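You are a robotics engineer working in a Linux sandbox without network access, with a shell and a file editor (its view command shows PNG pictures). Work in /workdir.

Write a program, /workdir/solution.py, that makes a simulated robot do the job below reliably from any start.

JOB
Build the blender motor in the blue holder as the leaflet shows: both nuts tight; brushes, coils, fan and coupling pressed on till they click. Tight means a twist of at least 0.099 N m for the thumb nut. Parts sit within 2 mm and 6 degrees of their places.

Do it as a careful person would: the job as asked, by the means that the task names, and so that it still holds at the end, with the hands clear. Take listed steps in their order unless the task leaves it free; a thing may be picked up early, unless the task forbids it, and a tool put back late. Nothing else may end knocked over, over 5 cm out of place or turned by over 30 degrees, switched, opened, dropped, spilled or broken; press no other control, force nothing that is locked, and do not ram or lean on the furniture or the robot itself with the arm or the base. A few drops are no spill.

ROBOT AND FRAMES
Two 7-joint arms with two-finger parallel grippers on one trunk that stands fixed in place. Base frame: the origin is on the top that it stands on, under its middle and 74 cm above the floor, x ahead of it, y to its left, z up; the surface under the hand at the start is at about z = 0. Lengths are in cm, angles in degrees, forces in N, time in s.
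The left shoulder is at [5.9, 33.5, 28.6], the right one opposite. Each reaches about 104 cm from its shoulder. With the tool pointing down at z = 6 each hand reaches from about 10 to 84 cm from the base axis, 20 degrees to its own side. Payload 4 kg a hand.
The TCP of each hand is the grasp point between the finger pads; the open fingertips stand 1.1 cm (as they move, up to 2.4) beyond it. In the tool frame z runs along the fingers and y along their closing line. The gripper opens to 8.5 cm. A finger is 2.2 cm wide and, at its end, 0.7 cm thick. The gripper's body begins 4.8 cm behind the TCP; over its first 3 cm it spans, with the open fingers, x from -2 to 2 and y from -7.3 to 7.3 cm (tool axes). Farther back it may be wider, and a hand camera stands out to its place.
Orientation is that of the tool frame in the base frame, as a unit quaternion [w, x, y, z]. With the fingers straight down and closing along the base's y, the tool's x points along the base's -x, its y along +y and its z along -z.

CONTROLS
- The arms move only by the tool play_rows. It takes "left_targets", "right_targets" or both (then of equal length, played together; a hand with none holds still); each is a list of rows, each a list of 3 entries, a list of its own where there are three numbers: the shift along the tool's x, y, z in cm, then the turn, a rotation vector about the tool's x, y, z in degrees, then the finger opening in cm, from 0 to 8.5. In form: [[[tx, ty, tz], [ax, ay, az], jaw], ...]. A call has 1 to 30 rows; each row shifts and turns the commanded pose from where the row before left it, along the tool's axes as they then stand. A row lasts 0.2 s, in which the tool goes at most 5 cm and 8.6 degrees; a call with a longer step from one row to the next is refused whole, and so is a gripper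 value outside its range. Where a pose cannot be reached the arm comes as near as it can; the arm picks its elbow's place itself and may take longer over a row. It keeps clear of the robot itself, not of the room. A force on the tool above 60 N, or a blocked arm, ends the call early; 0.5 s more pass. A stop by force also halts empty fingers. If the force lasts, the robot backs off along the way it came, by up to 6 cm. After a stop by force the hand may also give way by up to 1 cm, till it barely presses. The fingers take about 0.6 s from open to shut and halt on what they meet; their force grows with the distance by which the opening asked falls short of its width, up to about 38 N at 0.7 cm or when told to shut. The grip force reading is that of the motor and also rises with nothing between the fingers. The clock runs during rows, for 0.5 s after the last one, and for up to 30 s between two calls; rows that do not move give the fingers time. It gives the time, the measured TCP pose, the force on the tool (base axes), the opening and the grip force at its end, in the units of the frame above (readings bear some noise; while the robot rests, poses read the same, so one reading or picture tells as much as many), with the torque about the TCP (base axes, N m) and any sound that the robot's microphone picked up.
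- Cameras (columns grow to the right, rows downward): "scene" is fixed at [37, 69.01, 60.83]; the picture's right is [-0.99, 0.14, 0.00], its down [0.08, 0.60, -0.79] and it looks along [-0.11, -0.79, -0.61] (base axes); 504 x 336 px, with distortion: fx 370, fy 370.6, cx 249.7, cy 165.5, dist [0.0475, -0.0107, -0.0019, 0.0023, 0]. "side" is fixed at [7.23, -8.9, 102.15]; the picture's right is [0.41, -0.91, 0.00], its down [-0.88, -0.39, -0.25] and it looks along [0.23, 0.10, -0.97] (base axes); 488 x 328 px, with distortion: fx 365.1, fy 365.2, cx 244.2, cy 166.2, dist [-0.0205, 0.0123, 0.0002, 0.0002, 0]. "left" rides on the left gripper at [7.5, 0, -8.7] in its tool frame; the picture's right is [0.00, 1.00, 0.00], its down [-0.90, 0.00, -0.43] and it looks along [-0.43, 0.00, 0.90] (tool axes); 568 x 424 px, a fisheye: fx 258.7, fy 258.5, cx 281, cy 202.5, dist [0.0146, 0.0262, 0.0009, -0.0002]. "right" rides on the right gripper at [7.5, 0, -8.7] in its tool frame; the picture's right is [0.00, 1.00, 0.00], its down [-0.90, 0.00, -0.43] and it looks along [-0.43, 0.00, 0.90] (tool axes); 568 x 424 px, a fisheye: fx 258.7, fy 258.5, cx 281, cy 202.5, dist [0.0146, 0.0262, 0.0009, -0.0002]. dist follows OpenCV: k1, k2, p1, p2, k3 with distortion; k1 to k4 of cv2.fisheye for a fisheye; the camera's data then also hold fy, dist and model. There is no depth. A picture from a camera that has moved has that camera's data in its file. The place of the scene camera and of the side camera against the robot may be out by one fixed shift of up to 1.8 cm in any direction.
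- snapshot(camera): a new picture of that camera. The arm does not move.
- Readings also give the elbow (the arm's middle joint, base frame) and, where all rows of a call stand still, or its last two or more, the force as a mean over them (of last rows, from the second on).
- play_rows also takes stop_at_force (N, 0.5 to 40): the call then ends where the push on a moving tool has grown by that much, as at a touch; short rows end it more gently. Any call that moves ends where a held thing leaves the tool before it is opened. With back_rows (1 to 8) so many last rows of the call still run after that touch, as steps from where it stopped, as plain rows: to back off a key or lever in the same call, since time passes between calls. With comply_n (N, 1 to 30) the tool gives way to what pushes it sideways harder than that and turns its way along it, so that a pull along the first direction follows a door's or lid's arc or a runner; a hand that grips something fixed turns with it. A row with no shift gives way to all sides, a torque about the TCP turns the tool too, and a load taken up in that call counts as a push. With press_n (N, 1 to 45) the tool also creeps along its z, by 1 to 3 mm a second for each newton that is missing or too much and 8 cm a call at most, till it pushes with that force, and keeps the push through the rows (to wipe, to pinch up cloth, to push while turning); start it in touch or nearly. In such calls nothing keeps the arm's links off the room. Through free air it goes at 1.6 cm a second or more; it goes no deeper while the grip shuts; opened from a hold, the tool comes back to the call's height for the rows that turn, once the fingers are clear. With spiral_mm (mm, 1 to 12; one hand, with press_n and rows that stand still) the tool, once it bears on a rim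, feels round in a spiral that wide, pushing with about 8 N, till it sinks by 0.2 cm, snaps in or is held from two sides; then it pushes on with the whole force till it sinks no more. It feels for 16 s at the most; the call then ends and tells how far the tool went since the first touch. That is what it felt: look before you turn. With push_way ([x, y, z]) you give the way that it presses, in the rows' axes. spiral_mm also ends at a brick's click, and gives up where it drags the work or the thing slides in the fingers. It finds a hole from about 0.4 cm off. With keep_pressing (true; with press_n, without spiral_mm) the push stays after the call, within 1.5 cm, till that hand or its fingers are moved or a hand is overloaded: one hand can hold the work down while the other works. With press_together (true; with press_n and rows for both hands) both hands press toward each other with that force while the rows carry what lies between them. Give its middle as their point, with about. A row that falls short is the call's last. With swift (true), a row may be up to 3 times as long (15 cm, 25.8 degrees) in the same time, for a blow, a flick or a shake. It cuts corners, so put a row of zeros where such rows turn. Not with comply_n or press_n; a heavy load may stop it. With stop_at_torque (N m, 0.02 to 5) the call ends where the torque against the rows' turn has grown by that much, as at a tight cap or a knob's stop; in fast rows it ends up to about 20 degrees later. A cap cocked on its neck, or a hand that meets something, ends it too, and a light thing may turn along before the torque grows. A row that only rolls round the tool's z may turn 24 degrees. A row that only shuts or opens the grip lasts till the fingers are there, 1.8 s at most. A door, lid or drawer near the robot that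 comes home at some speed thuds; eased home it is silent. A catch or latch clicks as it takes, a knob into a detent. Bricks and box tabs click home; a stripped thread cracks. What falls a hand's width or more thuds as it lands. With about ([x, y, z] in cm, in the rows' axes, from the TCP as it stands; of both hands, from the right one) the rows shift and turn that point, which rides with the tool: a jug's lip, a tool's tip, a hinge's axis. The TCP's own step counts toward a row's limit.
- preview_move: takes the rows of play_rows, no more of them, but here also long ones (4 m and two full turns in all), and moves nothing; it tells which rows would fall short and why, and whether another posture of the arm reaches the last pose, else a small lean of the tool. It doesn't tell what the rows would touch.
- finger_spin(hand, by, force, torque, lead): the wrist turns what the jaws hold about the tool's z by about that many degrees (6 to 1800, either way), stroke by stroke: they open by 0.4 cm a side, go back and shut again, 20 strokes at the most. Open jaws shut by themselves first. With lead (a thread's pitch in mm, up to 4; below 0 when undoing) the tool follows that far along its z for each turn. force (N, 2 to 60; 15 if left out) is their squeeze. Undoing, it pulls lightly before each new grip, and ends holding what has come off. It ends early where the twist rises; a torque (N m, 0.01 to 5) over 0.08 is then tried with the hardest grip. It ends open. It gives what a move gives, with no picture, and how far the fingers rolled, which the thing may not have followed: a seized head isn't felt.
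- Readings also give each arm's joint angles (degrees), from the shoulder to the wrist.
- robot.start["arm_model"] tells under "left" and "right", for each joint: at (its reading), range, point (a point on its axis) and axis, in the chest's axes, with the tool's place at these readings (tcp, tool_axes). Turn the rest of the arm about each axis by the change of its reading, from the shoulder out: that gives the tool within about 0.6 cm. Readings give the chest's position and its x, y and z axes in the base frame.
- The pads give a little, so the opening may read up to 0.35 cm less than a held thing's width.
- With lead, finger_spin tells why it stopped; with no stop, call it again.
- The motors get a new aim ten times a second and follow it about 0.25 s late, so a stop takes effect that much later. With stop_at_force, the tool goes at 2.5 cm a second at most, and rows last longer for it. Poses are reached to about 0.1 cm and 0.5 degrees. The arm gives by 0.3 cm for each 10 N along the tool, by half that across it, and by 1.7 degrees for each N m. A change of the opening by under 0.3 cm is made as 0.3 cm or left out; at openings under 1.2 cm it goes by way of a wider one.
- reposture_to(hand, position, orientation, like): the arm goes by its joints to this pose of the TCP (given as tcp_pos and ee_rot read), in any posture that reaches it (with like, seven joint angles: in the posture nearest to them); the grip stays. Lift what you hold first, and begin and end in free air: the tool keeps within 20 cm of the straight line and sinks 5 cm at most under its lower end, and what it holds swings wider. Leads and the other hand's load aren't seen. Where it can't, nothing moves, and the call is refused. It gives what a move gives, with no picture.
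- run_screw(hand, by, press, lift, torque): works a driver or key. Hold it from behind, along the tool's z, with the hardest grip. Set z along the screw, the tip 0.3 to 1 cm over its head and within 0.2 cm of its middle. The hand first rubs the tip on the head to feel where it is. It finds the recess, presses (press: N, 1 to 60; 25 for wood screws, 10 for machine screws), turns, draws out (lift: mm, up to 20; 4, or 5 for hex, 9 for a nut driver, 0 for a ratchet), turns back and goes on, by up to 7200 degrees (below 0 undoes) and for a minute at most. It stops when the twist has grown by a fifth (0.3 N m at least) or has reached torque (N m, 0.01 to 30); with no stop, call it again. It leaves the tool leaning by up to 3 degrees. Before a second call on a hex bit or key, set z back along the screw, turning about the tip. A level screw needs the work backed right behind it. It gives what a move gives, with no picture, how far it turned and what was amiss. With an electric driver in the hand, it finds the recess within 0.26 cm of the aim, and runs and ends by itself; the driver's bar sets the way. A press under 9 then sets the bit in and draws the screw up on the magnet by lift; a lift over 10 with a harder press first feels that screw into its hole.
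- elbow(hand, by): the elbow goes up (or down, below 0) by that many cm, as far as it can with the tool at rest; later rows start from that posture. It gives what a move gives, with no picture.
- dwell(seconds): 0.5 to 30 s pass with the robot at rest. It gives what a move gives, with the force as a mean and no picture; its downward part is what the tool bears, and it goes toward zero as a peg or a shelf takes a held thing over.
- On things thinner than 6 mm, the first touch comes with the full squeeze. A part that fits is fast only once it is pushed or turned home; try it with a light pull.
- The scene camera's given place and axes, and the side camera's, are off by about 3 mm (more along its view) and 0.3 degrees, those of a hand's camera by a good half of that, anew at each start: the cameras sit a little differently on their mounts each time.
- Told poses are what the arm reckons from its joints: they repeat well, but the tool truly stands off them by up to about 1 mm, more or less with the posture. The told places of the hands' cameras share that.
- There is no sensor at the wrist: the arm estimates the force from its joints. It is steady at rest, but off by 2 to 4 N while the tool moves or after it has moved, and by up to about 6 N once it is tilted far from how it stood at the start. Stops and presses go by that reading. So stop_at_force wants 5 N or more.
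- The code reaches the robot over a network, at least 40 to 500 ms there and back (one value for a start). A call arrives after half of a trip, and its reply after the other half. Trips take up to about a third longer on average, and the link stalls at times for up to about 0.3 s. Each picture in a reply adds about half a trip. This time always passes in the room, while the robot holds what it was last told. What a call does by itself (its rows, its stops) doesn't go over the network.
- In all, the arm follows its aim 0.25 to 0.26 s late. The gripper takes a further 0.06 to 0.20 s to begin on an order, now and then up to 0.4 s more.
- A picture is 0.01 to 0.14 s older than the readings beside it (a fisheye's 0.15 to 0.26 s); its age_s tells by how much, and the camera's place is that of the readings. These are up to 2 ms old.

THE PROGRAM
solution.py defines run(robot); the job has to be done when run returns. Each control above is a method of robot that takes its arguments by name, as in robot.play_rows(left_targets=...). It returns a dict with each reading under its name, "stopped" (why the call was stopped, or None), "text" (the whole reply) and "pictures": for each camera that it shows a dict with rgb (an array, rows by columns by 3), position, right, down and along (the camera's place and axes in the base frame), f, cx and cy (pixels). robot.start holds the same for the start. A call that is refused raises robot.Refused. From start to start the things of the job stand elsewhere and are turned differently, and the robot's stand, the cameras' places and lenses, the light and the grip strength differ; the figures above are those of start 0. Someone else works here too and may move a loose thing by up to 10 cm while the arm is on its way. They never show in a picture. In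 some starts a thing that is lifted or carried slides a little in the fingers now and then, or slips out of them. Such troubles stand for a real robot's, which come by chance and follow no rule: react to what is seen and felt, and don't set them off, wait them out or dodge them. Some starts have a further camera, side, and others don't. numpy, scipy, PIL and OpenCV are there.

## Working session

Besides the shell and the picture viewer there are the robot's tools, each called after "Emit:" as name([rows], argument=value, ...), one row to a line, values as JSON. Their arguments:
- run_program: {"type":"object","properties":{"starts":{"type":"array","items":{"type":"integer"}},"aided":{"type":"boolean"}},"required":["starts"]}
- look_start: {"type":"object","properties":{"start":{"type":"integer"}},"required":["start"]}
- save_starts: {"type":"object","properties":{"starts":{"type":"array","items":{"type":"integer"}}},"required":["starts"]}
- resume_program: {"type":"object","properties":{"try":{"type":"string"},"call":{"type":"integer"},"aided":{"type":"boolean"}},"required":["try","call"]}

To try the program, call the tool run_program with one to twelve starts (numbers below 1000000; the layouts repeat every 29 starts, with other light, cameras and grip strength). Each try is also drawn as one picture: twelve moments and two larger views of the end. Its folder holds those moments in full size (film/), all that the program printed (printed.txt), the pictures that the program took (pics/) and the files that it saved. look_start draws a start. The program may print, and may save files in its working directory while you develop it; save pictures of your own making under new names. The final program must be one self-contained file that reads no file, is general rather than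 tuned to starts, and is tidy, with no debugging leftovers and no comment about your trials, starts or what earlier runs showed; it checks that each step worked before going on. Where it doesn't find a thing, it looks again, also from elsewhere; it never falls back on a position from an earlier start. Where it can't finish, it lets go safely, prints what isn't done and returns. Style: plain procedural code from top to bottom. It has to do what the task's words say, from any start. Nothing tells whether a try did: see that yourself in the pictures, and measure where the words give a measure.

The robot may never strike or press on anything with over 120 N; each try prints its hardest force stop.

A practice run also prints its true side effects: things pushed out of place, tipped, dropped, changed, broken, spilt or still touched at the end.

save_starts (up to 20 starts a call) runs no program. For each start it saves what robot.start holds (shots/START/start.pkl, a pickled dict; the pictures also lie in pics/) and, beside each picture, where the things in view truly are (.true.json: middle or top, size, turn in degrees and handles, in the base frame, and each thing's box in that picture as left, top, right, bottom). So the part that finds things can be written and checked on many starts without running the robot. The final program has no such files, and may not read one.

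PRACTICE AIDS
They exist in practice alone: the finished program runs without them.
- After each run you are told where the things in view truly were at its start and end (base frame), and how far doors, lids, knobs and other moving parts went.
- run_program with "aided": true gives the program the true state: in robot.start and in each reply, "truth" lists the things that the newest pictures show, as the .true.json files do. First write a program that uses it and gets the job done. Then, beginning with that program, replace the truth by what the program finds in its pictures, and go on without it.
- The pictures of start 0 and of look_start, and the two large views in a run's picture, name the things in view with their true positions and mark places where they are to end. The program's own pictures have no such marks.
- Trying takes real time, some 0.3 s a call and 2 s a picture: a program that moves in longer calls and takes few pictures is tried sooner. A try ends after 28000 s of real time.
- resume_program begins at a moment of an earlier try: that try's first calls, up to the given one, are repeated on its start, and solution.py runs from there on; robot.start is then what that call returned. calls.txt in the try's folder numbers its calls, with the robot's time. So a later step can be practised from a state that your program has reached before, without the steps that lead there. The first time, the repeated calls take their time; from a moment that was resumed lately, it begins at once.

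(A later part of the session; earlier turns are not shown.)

```bash
cd /workdir/dev; wc -l m*.py d_log.py ../solution.py; cat mk.sh; cat m1_geom.py m2_shapes.py
```

```text
    97 m1_geom.py
   118 m2_shapes.py
   113 m3_parts.py
   117 m4_fit.py
   314 m5_arm.py
   219 m6_find.py
   160 m7_grasp.py
   160 m8_look.py
   341 m9_job.py
    85 d_log.py
  1724 ../solution.py
  3448 total
#!/bin/bash
# usage: mk.sh extra files...
cd /workdir/dev; cat m1_geom.py m2_shapes.py m3_parts.py m4_fit.py m5_arm.py $(ls m[6-9]_*.py 2>/dev/null) d_log.py "$@" > ../solution.py; python3 -m py_compile ../solution.py
"""Builds the blender motor in the blue holder, in the order of the leaflet.

Lengths are in cm, angles in degrees, poses are 4 x 4 matrices in the base frame.
"""
from collections import Counter
from contextlib import suppress
from functools import lru_cache
from itertools import product

import cv2
import numpy as np
from scipy.ndimage import maximum_filter, maximum_filter1d, minimum_filter
from scipy.spatial.transform import Rotation

# ---------------------------------------------------------------- poses and cameras

X, Y, Z = np.eye(3)


def frame(position=(0, 0, 0), axes=np.eye(3)):
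    pose = np.eye(4)
    pose[:3, :3], pose[:3, 3] = axes, position
    return pose


def turn(axis, degrees):
    return frame(axes=Rotation.from_rotvec(np.radians(degrees) * np.asarray(axis, float)).as_matrix())


def shift(x=0.0, y=0.0, z=0.0):
    return frame((x, y, z))


def inverse(pose):
    return frame(-pose[:3, :3].T @ pose[:3, 3], pose[:3, :3].T)


def apply(pose, points):
    return np.asarray(points) @ pose[:3, :3].T + pose[:3, 3]


def unit(vectors):
    return vectors / (np.linalg.norm(vectors, axis=-1, keepdims=True) + 1e-12)


def wrap(degrees, period=360):
    return (degrees + period / 2) % period - period / 2


def heading(vector):
    return np.degrees(np.arctan2(vector[1], vector[0]))


def angle(a, b):
    return np.degrees(np.arccos(np.clip(a @ b, -1, 1)))


def rotation_between(a, b):
    """The rotation vector, in degrees and in a's axes, that turns pose a into pose b."""
    return np.degrees(Rotation.from_matrix(a[:3, :3].T @ b[:3, :3]).as_rotvec())


def distance(a, b):
    return np.linalg.norm(a[:3, 3] - b[:3, 3])


def camera_pose(picture):
    axes = np.array([picture['right'], picture['down'], picture['along']], float).T
    return frame(picture['position'], Rotation.from_matrix(axes).as_matrix())


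def project(view, points):
    """Pixels of base-frame points in a hand camera's picture."""
    local = apply(inverse(view['pose']), points)
    off_axis = np.hypot(local[..., 0], local[..., 1]) + 1e-9
    t = np.minimum(np.arctan2(off_axis, local[..., 2]), 1.6)
    k = view['dist']
    scale = t * np.polyval([k[3], k[2], k[1], k[0], 1], t ** 2) / off_axis
    return local[..., :2] * scale[..., None] * view['focal'] + view['centre']


def rays(view, pixels):
    """The base-frame directions in which pixels look."""
    local, t, k = (pixels - view['centre']) / view['focal'], np.linspace(0, 1.6, 200), view['dist']
    radius = np.linalg.norm(local, axis=-1, keepdims=True)
    t = np.interp(radius, t * np.polyval([k[3], k[2], k[1], k[0], 1], t ** 2), t)
    return np.concatenate([unit(local) * np.sin(t), np.cos(t)], -1) @ view['pose'][:3, :3].T


def sample(image, pixels):
    """The image's values at fractional pixels."""
    flat = pixels.reshape(-1, 2).astype(np.float32)
    grid = np.concatenate([flat, np.zeros((-len(flat) % 256 + 256, 2), np.float32)]).reshape(-1, 256, 2)
    values = cv2.remap(image, grid, None, cv2.INTER_CUBIC, borderMode=cv2.BORDER_REPLICATE)
    return values.reshape((-1,) + image.shape[2:])[:len(flat)].reshape(pixels.shape[:-1] + image.shape[2:])


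# ---------------------------------------------------------------- shapes
# A shape is a set of upright prisms with rounded-rectangle outlines. Prisms of HOLE are cut out of the others.
# A prism that is not sharp only stands in for something rounder: its edges are not looked for in pictures.

HOLE, DARK, BRASS, COPPER, RED, ORANGE, BROWN, IRON, STEEL, WHITE, CREAM, BLUE, SKY, MAT = range(14)


def box(half_x, half_y, bottom, top, material, x=0.0, y=0.0, yaw=0.0, radius=0.0, sharp=True):
    return [[x, y, half_x, half_y, radius, bottom, top, np.radians(yaw), material, sharp]]


def disc(radius, bottom, top, material, x=0.0, y=0.0, sharp=True):
    return box(radius, radius, bottom, top, material, x, y, 0.0, radius, sharp)


def both(prisms):
    """The prisms and their twins half a turn round the z axis."""
    return prisms + [[-p[0], -p[1]] + p[2:] for p in prisms]


def prism_depths(prisms, points):
    """Signed distances of points from each prism."""
    x, y, half_x, half_y, radius, bottom, top, yaw = prisms[:, :8].T
    points = np.asarray(points, np.float32)
    dx, dy = points[..., 0, None] - x, points[..., 1, None] - y
    if yaw.any():
        dx, dy = dx * np.cos(yaw) + dy * np.sin(yaw), dy * np.cos(yaw) - dx * np.sin(yaw)
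    dx, dy = np.abs(dx) - (half_x - radius), np.abs(dy) - (half_y - radius)
    side = np.sqrt(np.maximum(dx, 0) ** 2 + np.maximum(dy, 0) ** 2) + np.minimum(np.maximum(dx, dy), 0) - radius
    dz = np.abs(points[..., 2, None] - (bottom + top) / 2) - (top - bottom) / 2
    return np.sqrt(np.maximum(side, 0) ** 2 + np.maximum(dz, 0) ** 2) + np.minimum(np.maximum(side, dz), 0)


def gap(shape, points):
    """Signed distance of points, in the shape's own frame, from its surface."""
    result = prism_depths(shape['solids'], points).min(-1)
    if len(shape['holes']):
        result = np.maximum(result, -prism_depths(shape['holes'], points).min(-1))
    return result


def material_at(shape, points, slack=0.0):
    """The material at points; where prisms overlap the last one counts."""
    within = prism_depths(shape['solids'], points) < slack
    last = within.shape[-1] - 1 - within[..., ::-1].argmax(-1)
    return np.where(gap(shape, points) < slack, shape['solids'][last, 8], HOLE).astype(int)


def outline(prism, spacing, fewest=6):
    """Points round a prism's outline, their outward normals, and which of them lie on a bend."""
    x, y, half_x, half_y, radius, _, _, yaw = prism[:8]
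    corners = np.array([[1, 1], [-1, 1], [-1, -1], [1, -1], [1, 1]]) * [half_x - radius, half_y - radius]
    points, angles, bends = [], [], []
    for k in range(4):
        count = max(fewest, int(radius * np.pi / 2 / spacing + 0.5)) if radius else 1
        arc = (k + (np.arange(count) + 0.5) / count) * np.pi / 2
        points.append(corners[k] + radius * np.stack([np.cos(arc), np.sin(arc)], 1))
        count_side = int(np.ceil(np.linalg.norm(corners[k + 1] - corners[k]) / spacing - 1e-3))
        side = np.full(count_side, (k + 1) * np.pi / 2)
        along = (np.arange(count_side)[:, None] + 0.5) / max(count_side, 1)
        points.append(corners[k] + along * (corners[k + 1] - corners[k]) + radius * np.stack([np.cos(side), np.sin(side)], 1))
        angles += [arc, side]
        bends += [np.full(count, np.pi / 4 / count if radius else np.pi), np.zeros(count_side)]
    points, angles = np.concatenate(points), np.concatenate(angles) + yaw
    points = apply(shift(x, y) @ turn(Z, np.degrees(yaw)), np.column_stack([points, np.zeros(len(points))]))
    return points, np.stack([np.cos(angles), np.sin(angles), 0 * angles], 1), np.concatenate(bends)


def faces(shape, prism, spacing):
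    """Points spread evenly over the bare faces of one of a shape's prisms: rows of point, normal and material."""
    x, y, half_x, half_y, _, bottom, top, yaw = prism[:8]
    across, along, up = (np.linspace(low, high, 2 * int((high - low) / spacing + 0.6) + 1)[1::2]
                         for low, high in ((-half_x, half_x), (-half_y, half_y), (bottom, top)))
    grid = apply(shift(x, y) @ turn(Z, np.degrees(yaw)), np.stack(np.meshgrid(across, along, [0]), -1).reshape(-1, 3))
    grid = grid[prism_depths(prism[None], grid + Z * (bottom + top) / 2)[:, 0] < 0]
    rim, outward, _ = outline(prism, spacing, 1)
    points = np.concatenate([grid + top * Z, grid + bottom * Z] + [rim + z * Z for z in up])
    normals = np.concatenate([0 * grid + Z, 0 * grid - Z] + [outward] * len(up)) * (-1 if prism[8] == HOLE else 1)
    material = material_at(shape, points - 0.02 * normals)
    keep = (gap(shape, points + 0.02 * normals) > 0) & (material != HOLE) & ((material == prism[8]) | (prism[8] == HOLE))
    return np.column_stack([points, normals, material])[keep]


def make_shape(prisms, spacing=0.12):
    """A shape with points along its edges: rows of point, tangent, normal, and how far off profile it may be seen."""
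    prisms = np.array(prisms, np.float32)
    shape = {'solids': prisms[prisms[:, 8] != HOLE], 'holes': prisms[prisms[:, 8] == HOLE]}
    edges, skin = [], []
    for number, prism in enumerate(prisms.astype(float)):
        points, normals, bends = outline(prism, spacing)
        bottom, top = prism[5:7]
        rounded = bends < 1
        for z in np.unique(prisms[:, 5:7][(prisms[:, 5:7] >= bottom) & (prisms[:, 5:7] <= top)]) if prism[8] == HOLE else (bottom, top):
            rim, out = points[rounded] + z * Z, normals[rounded]
            around = np.stack([material_at(shape, rim + 0.02 * (a * out + b * Z)) for a, b in ((1, 1), (1, -1), (-1, -1), (-1, 1))], 1)
            filled = (around > 0).sum(1)
            seam = (filled > 1) & (filled < 4) & (around.max(1) != np.where(around > 0, around, 99).min(1))
            keep = ((filled == 1) | seam) & bool(prism[9])
            edges.append(np.column_stack([rim, np.cross(Z, out), out, np.tile([1.0, number], (len(rim), 1))])[keep])
            skin.append(rim[filled == 1])
        if prism[8] == HOLE:
            continue
        count = max(1, int((top - bottom) / spacing))
        for z in bottom + (top - bottom) * (np.arange(count) + 0.5) / count:
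            wall = points + z * Z
            bare = (gap(shape, wall + 0.03 * normals) > 0.015) & (gap(shape, wall - 0.03 * normals) < 0)
            keep = bare & (bends > 0) & bool(prism[9])
            edges.append(np.column_stack([wall, np.tile(Z, (len(wall), 1)), normals, np.sin(np.minimum(bends, np.pi / 2)), np.full(len(wall), number)])[keep])
            skin.append(wall[bare & (bends > 0)])
    shape['edges'], shape['skin'] = np.concatenate(edges), np.concatenate(skin)
    shape['faces'] = np.concatenate([faces(shape, prism, 1.5 * spacing) for prism in prisms.astype(float)])
    shape['rims'] = [np.concatenate([outline(prism, 8 * spacing, 3)[0] + z * Z for z in prism[5:7]]) for prism in shape['solids'].astype(float)]
    low, high = shape['skin'].min(0), shape['skin'].max(0)
    shape['middle'], shape['half'] = (low + high) / 2, (high - low) / 2
    shape['reach'] = np.linalg.norm(shape['skin'] - shape['middle'], axis=1).max()
    return shape
```

```bash
cd /workdir/dev; cat m3_parts.py m4_fit.py
```

```text
STUD = 2.25         # the studs stand this far either side of the motor's axis, along its x
SLOT = 1.85         # the brushes' slots, along its y
SOCKET = 2.15       # the coils' holes, along its y


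def bore(radius, x=0.0, y=0.0, bottom=-1.0):
    return disc(radius, bottom, 20, HOLE, x, y)


def tray(material):
    return box(11.45, 10.88, 0, 1.7, material) + box(10.92, 10.35, 0.4, 9, HOLE)


SHAPES = {
    'holder': make_shape(box(6.12, 3.76, 0, 0.6, STEEL) + box(4.57, 3.77, 0, 1.1, BLUE, radius=0.3)
                         + disc(2.39, 0.7, 1.1, STEEL) + both(disc(0.63, 0.7, 1.1, STEEL, STUD))
                         + disc(1.38, 1.0, 1.65, STEEL, sharp=False) + disc(1.09, 1.1, 9, HOLE, sharp=False)
                         + both(disc(0.24, 1.0, 9.0, IRON, STUD) + disc(0.255, 9.0, 9.75, WHITE, STUD)), 0.15),
    'stand': make_shape(box(10.44, 2.2, 0, 1.9, CREAM, radius=0.25) + bore(0.43, bottom=0.7)
                        + sum((box(0.28, 0.43, 1.2, 9, HOLE, -x) + bore(0.27, x, bottom=1.2) for x in (4.77, 8.75)), []), 0.2),
    'blue tray': make_shape(tray(SKY), 0.4),
    'white tray': make_shape(tray(WHITE), 0.4),
    'leaflet': make_shape(box(21, 14.85, -0.4, 0, CREAM), 0.8),
    'backdrop': make_shape(box(110, 40, 0, 26, WHITE, y=63) + box(110, 35, 0, 42, WHITE, y=68), 3.0),
    'trunk': make_shape(disc(4.8, 0, 4.2, WHITE) + disc(3.0, 4, 12, DARK) + box(9.8, 2.6, 7.4, 10.1, DARK, -1.2, radius=2)
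                        + box(6, 2, 10, 45, DARK, -4, radius=2) + disc(5.2, 0, 34, WHITE, 6, 33) + disc(5.2, 0, 34, WHITE, 6, -33), 0.8),
    'bearing': make_shape(disc(1.05, 0, 0.75, STEEL) + disc(0.9, 0, 0.75, RED) + disc(0.6, 0, 0.75, STEEL) + bore(0.43)),
    'long spacer': make_shape(disc(0.57, 0, 2.0, DARK) + bore(0.28)),
    'short spacer': make_shape(disc(0.56, 0, 1.0, WHITE) + bore(0.28)),
    'stator': make_shape(disc(2.8, 0.8, 3.4, IRON) + both(box(3, 1, -1, 9, HOLE, y=3.31) + bore(0.28, STUD)) + bore(1.51)
                         + both(box(1.15, 0.35, 0, 4.2, COPPER, y=1.92, radius=0.2, sharp=False))),
    'rotor': make_shape(disc(0.4, 0, 9.85, STEEL) + disc(0.29, 9, 12, STEEL) + disc(1.2, 1.6, 5.9, COPPER, sharp=False)
                        + disc(1.43, 2.4, 5.12, IRON) + disc(0.79, 5.9, 7.68, BRASS)),
    'plate': make_shape(disc(2.85, 0, 0.4, BROWN) + bore(0.97) + both(bore(0.28, STUD) + box(0.28, 0.43, -1, 9, HOLE, y=SLOT))),
    'brush': make_shape(box(0.255, 0.4, 0, 0.6, DARK) + box(0.6, 0.8, 0.5, 0.83, DARK) + box(0.6, 0.73, 0.83, 1.58, BRASS)
                        + both(box(0.3, 0.06, 0.9, 1.45, DARK, y=0.78, sharp=False))),
    'bridge': make_shape(both(disc(0.64, 0, 1.9, STEEL, STUD)) + box(STUD, 0.64, 1.4, 1.9, STEEL) + box(0.8, 2.8, 1.4, 1.9, STEEL)
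                         + disc(1.6, 1.4, 1.9, STEEL) + disc(1.38, 1.4, 2.3, STEEL, sharp=False) + disc(1.09, 1.9, 9, HOLE, sharp=False)
                         + bore(0.48) + both(bore(0.28, STUD) + bore(0.27, y=SOCKET))),
    'nut': make_shape(disc(0.45, 0, 0.4, BRASS, sharp=False) + disc(0.66, 0.3, 1.4, BRASS) + bore(0.25)),
    'coil': make_shape(disc(0.25, 0.03, 0.6, DARK) + disc(0.61, 0.49, 0.79, DARK) + disc(0.61, 1.84, 2.08, DARK) + disc(0.6, 0.79, 1.84, COPPER)),
    'fan': make_shape(disc(2.2, 0, 0.1, DARK) + disc(0.68, 0, 1.0, DARK) + bore(0.32)
                      + sum((box(2.2, 0.05, 0, 0.98, DARK, yaw=yaw) for yaw in range(0, 180, 30)), [])),
    'coupling': make_shape(disc(1.0, 0, 1.05, ORANGE) + disc(0.85, 0.5, 1.83, ORANGE, sharp=False) + disc(0.32, -1, 1.0, HOLE)),
}

# What stands in each fixture, and where.
CONTENTS = {
    'leaflet': [],
    'blue tray': [(kind, 6.45 * column, 6.15 * row, 0.4)
                  for row, kinds in zip((-1, 0, 1), [('bearing', 'long spacer', 'short spacer')] * 2 + [('nut', 'nut', 'coupling')])
                  for column, kind in zip((-1, 0, 1), kinds)],
    'white tray': [('stator', -5, -4.75, 0.4), ('plate', 5, -4.75, 1.1), ('bridge', -5, 4.75, 0.4), ('fan', 5, 4.75, 0.4)],
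    'stand': [('rotor', 0, 0, 0.7)],
    'holder': [],
}
# The leaflet's steps: each part, its place in the holder's frame, and how far above that it is let go or begins to bind.
STEPS = [('bearing', (0, 0, 1.1), 0.4), ('long spacer', (STUD, 0, 1.1), 0.6), ('long spacer', (-STUD, 0, 1.1), 0.6), ('stator', (0, 0, 2.3), 0),
         ('short spacer', (STUD, 0, 5.7), 0), ('short spacer', (-STUD, 0, 5.7), 0), ('rotor', (0, 0, 0.8), 0), ('plate', (0, 0, 6.7), 0),
         ('brush', (0, SLOT, 6.6), 0.05), ('brush', (0, -SLOT, 6.6), 0.05), ('bridge', (0, 0, 7.1), 0), ('bearing', (0, 0, 9.0), 0.2),
         ('nut', (STUD, 0, 9.0), 0.5), ('nut', (-STUD, 0, 9.0), 0.5), ('coil', (0, SOCKET, 8.5), 0.05), ('coil', (0, -SOCKET, 8.5), 0.05),
         ('fan', (0, 0, 10.88), 0.2), ('coupling', (0, 0, 11.9), 0.55)]
CLICKING = ('brush', 'coil', 'fan', 'coupling')
TWO_FOLD = ('stator', 'plate', 'brush', 'bridge')
EITHER_WAY_UP = ('bearing', 'long spacer', 'short spacer', 'stator', 'plate')
ATTITUDES = [np.eye(4), turn(Y, 90), turn(X, 90), turn(X, 180)]       # the ways in which a part can lie
BULKY = ('trunk', 'leaflet', 'backdrop')
LEANING = shift(z=0.5) @ turn(X, 60) @ shift(y=14.85)       # the leaflet, from the middle of its lower edge

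# The gripper is drawn in the plane in which its fingers move: the shape's x, y, z are the tool's y, z, x.
GRIPPER_AXES = frame(axes=np.array([Y, Z, X]).T)


def fingertips(opening):
    """How far the fingertips stand beyond the TCP."""
    return np.sqrt(5.85 ** 2 - (opening / 2 - 0.5) ** 2) - 3.43


def link(a, b, half_width, half_depth):
    (x, y), span = np.add(a, b) / 2, np.subtract(b, a)
    return box(np.hypot(*span) / 2 + half_width, half_width, -half_depth, half_depth, DARK, x, y, heading(span), half_width)


@lru_cache(None)
def gripper(opening):
    """The shape of the hand at an opening."""
    face, tip = opening / 2, fingertips(opening)
    bend = np.arcsin((face - 0.5) / 5.85)
    elbow = np.array([3.06, -8.4]) + 3.2 * np.array([np.cos(0.6 - bend), np.sin(0.6 - bend)])
    prisms = []
    for side in np.array([[1, 1], [-1, 1]]):
        inner, outer = side * [face + 0.85, tip - 4.45], side * [face + 2.56, tip - 5.1]
        for half, short in ((1.1, 0.3), (0.97, 0.1), (0.78, 0)):
            prisms += box(0.34, 1.75, -half, half, WHITE, side[0] * (face + 0.34), tip - short - 1.75)
        prisms += box(0.32, 2.0, -0.72, 0.72, DARK, side[0] * (face + 1.0), tip - 2.6)
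        prisms += link(inner, outer, 0.65, 1.4) + link(side * [1.27, -7.75], inner, 0.62, 1.95) + link(outer, side * elbow, 0.65, 1.4)
    for half, front, back, low, high in ((3.6, -4.8, -8, -1.6, 1.6), (6.6, -6.5, -9.8, -2, 2), (3.9, -7.8, -14, -3.8, 3.8),
                                         (2.0, -8.3, -12.3, -6.1, 10.1), (4.6, -13.8, -18.5, -4.6, 8.4)):
        prisms += box(half, (front - back) / 2, low, high, DARK, y=(front + back) / 2, radius=0.5)
    return make_shape(prisms, 0.3)


def pads(opening):
    """The finger pads in detail, as the hand's camera sees them: the shape's x, y, z are the tool's z, x, y."""
    prisms, tip = [], fingertips(opening)
    for side in (1, -1):
        rubber, backing, knuckle = (sorted(side * (opening / 2 + np.array(layer))) for layer in ((0, 0.165), (0.165, 0.65), (0.3, 2.5)))
        for layer, material in ((rubber, DARK), (backing, WHITE)):
            prisms += box(1.0, 1.1, *layer, material, tip - 1.0, radius=0.5) + box(1.2, 1.1, *layer, material, tip - 2.54)
        prisms += box(1.5, 1.05, *knuckle, DARK, tip - 5.0, -0.3, sharp=False)
    return make_shape(prisms)


# ---------------------------------------------------------------- fitting a shape's edges to pictures

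GAMMA = 2.2


def middle(thing):
    return apply(thing['pose'], thing['shape']['middle'])


def hidden(points, eye, things):
    """Which points lie behind one of the things, seen from eye."""
    result = np.zeros(len(points), bool)
    ways, lengths = unit(eye - points), np.linalg.norm(eye - points, axis=1)
    for thing in things:
        if thing.get('kind') == 'backdrop':
            continue
        shape, offset, to_local = thing['shape'], middle(thing) - points, inverse(thing['pose'])
        along = np.maximum((offset * ways).sum(1), 0)
        index = np.flatnonzero(~result & (np.linalg.norm(offset - along[:, None] * ways, axis=1) < shape['reach']))
        gone, end = np.maximum(along - shape['reach'], 0.06), np.minimum(along + shape['reach'], lengths - 3)
        while len(index):
            room = gap(shape, apply(to_local, points[index] + gone[index, None] * ways[index]))
            result[index] = room < -0.012
            gone[index] += np.maximum(room, np.minimum(0.06 + 0.15 * gone[index], 0.25))
            index = index[~result[index] & (gone[index] < end[index])]
    return result


def in_picture(view, points):
    pixels = project(view, points)
    height, width = view['image'].shape[:2]
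    inside = (pixels > 4).all(-1) & (pixels < [width - 5, height - 5]).all(-1)
    return inside & (np.linalg.norm(pixels - view['centre'], axis=-1) < 1.05 * view['focal'][0])


def visible_edges(shape, pose, view, others):
    """The shape's edge points that the view shows."""
    eye = view['pose'][:3, 3]
    edges = shape['edges']
    facing = (unit(apply(inverse(pose), eye) - edges[:, :3]) * edges[:, 6:9]).sum(1)
    edges = edges[np.abs(facing) <= edges[:, 9]]
    points = apply(pose, edges[:, :3])
    keep = in_picture(view, points) & (np.abs((unit(eye - points) * (edges[:, 3:6] @ pose[:3, :3].T)).sum(1)) < 0.95)
    keep[keep] = ~hidden(points[keep], eye, [{'shape': shape, 'pose': pose}] + others + view['hand'])
    return edges[keep]


def edge_profiles(view, points, tangents, reach):
    """Pixels and normals of edge points, and how steeply the picture changes across them, every half pixel."""
    pixels = project(view, points)
    along = unit(project(view, points + 0.02 * tangents) - pixels)
    across = along[:, ::-1] * [1, -1]
    offsets = np.arange(-reach - 1, reach + 1.01, 0.5)[:, None, None] * across[:, None, None]
    lines = pixels[:, None, None] + offsets + np.array([[-0.8], [0], [0.8]]) * along[:, None, None]
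    light = (np.maximum(sample(view['image'], lines), 0) ** GAMMA).mean(2)
    steepness = np.linalg.norm(light[:, 2:] - light[:, :-2], axis=-1)
    return pixels, across, steepness / (GAMMA * (light.mean((1, 2))[:, None] + 0.01) ** (1 - 1 / GAMMA))


def nearest_steps(profiles):
    """For each profile the offset in pixels of its likeliest step, and how clear that is."""
    before, here, after = profiles[:, :-2], profiles[:, 1:-1], profiles[:, 2:]
    offsets = (np.arange(here.shape[1]) - here.shape[1] // 2) / 2
    merit = np.where((here >= before) & (here > after), np.sqrt(here) * np.exp(-(offsets / offsets[-1]) ** 2), 0)
    pick = np.arange(len(profiles)), merit.argmax(1)
    bend = np.minimum(before[pick] - 2 * here[pick] + after[pick], -1e-6)
    offsets = offsets[pick[1]] + np.clip(0.25 * (before[pick] - after[pick]) / bend, -0.25, 0.25)
    return offsets, (merit[pick] > 0) * here[pick] ** 2 / (here[pick] ** 2 + 0.025 ** 2)


def best_trial(slopes, profiles, slack):
    """Of many small moves, the one that puts most edge points on steps."""
    stride, centre = len(slopes) // 500 + 1, profiles.shape[1] // 2
    slopes, profiles = slopes[::stride], profiles[::stride]
    peaks = np.pad((profiles / (maximum_filter1d(profiles, 7) + 0.025)) ** 2, ((0, 0), (1, 1)))
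    random, step = np.random.default_rng(0), np.zeros((1, 6))
    for spread in (1.3, 0.5, 0.2):
        trials = np.concatenate([step, np.repeat(step, 1500 // len(step), 0) + spread * slack * random.normal(size=(1500, 6))])
        columns = np.clip(np.rint(2 * trials @ slopes.T).astype(int) + centre + 1, 0, 2 * centre + 2)
        scores = peaks[np.arange(len(peaks)), columns].mean(1) - 0.004 * ((trials / slack) ** 2).sum(1)
        step = trials[np.argsort(-scores)[:10]]
    return step[0]


def fit(shape, pose, views, slack, others=(), reach=8, axes=np.eye(3)):
    """Moves the shape till its edges lie on those in the views. Returns the pose and the share of edges that match.

    slack tells how far it is expected to be off, along the given axes and then round them; reach is the same in pixels.
    """
    slack = np.concatenate([slack[:3], np.radians(slack[3:])]) + 1e-5
    pivot, start, total = apply(pose, shape['middle']), pose, np.zeros(6)
    for stage, reach in enumerate((reach, 2, 1.5, 1.5)):
        if stage < 2:
            seen = [(view, visible_edges(shape, pose, view, list(others))) for view in views]
            seen = [(view, edges) for view, edges in seen if len(edges) > 8]
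            if not seen:
                return start, 0.0
        slopes, profiles = [], []
        for view, edges in seen:
            points = apply(pose, edges[:, :3])
            pixels, across, profile = edge_profiles(view, points, edges[:, 3:6] @ pose[:3, :3].T, reach)
            gradient = np.stack([((project(view, points + 1e-3 * axis) - pixels) * across).sum(1) for axis in axes.T], 1) * 1e3
            slopes.append(np.hstack([gradient, np.cross((points - pivot) @ axes, gradient)]))
            profiles.append(profile)
        slopes, profiles = np.concatenate(slopes), np.concatenate(profiles)
        if stage == 0:
            step = best_trial(slopes, profiles, slack)
        else:
            (offsets, clear), step = nearest_steps(profiles), np.zeros(6)
            for scale in reach * np.array([0.6, 0.4, 0.3, 0.3]):
                weighted = slopes.T * clear / (1 + ((offsets - slopes @ step) / scale) ** 2) ** 2
                step = np.linalg.solve(weighted @ slopes + np.diag(slack ** -2), weighted @ offsets - total / slack ** 2)
        total += step
        pose = frame(pivot + axes @ total[:3]) @ turn(axes @ total[3:], np.degrees(1)) @ frame(-pivot) @ start
    return pose, np.mean(clear * np.exp(-((offsets - slopes @ step) / 0.8) ** 2))
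```

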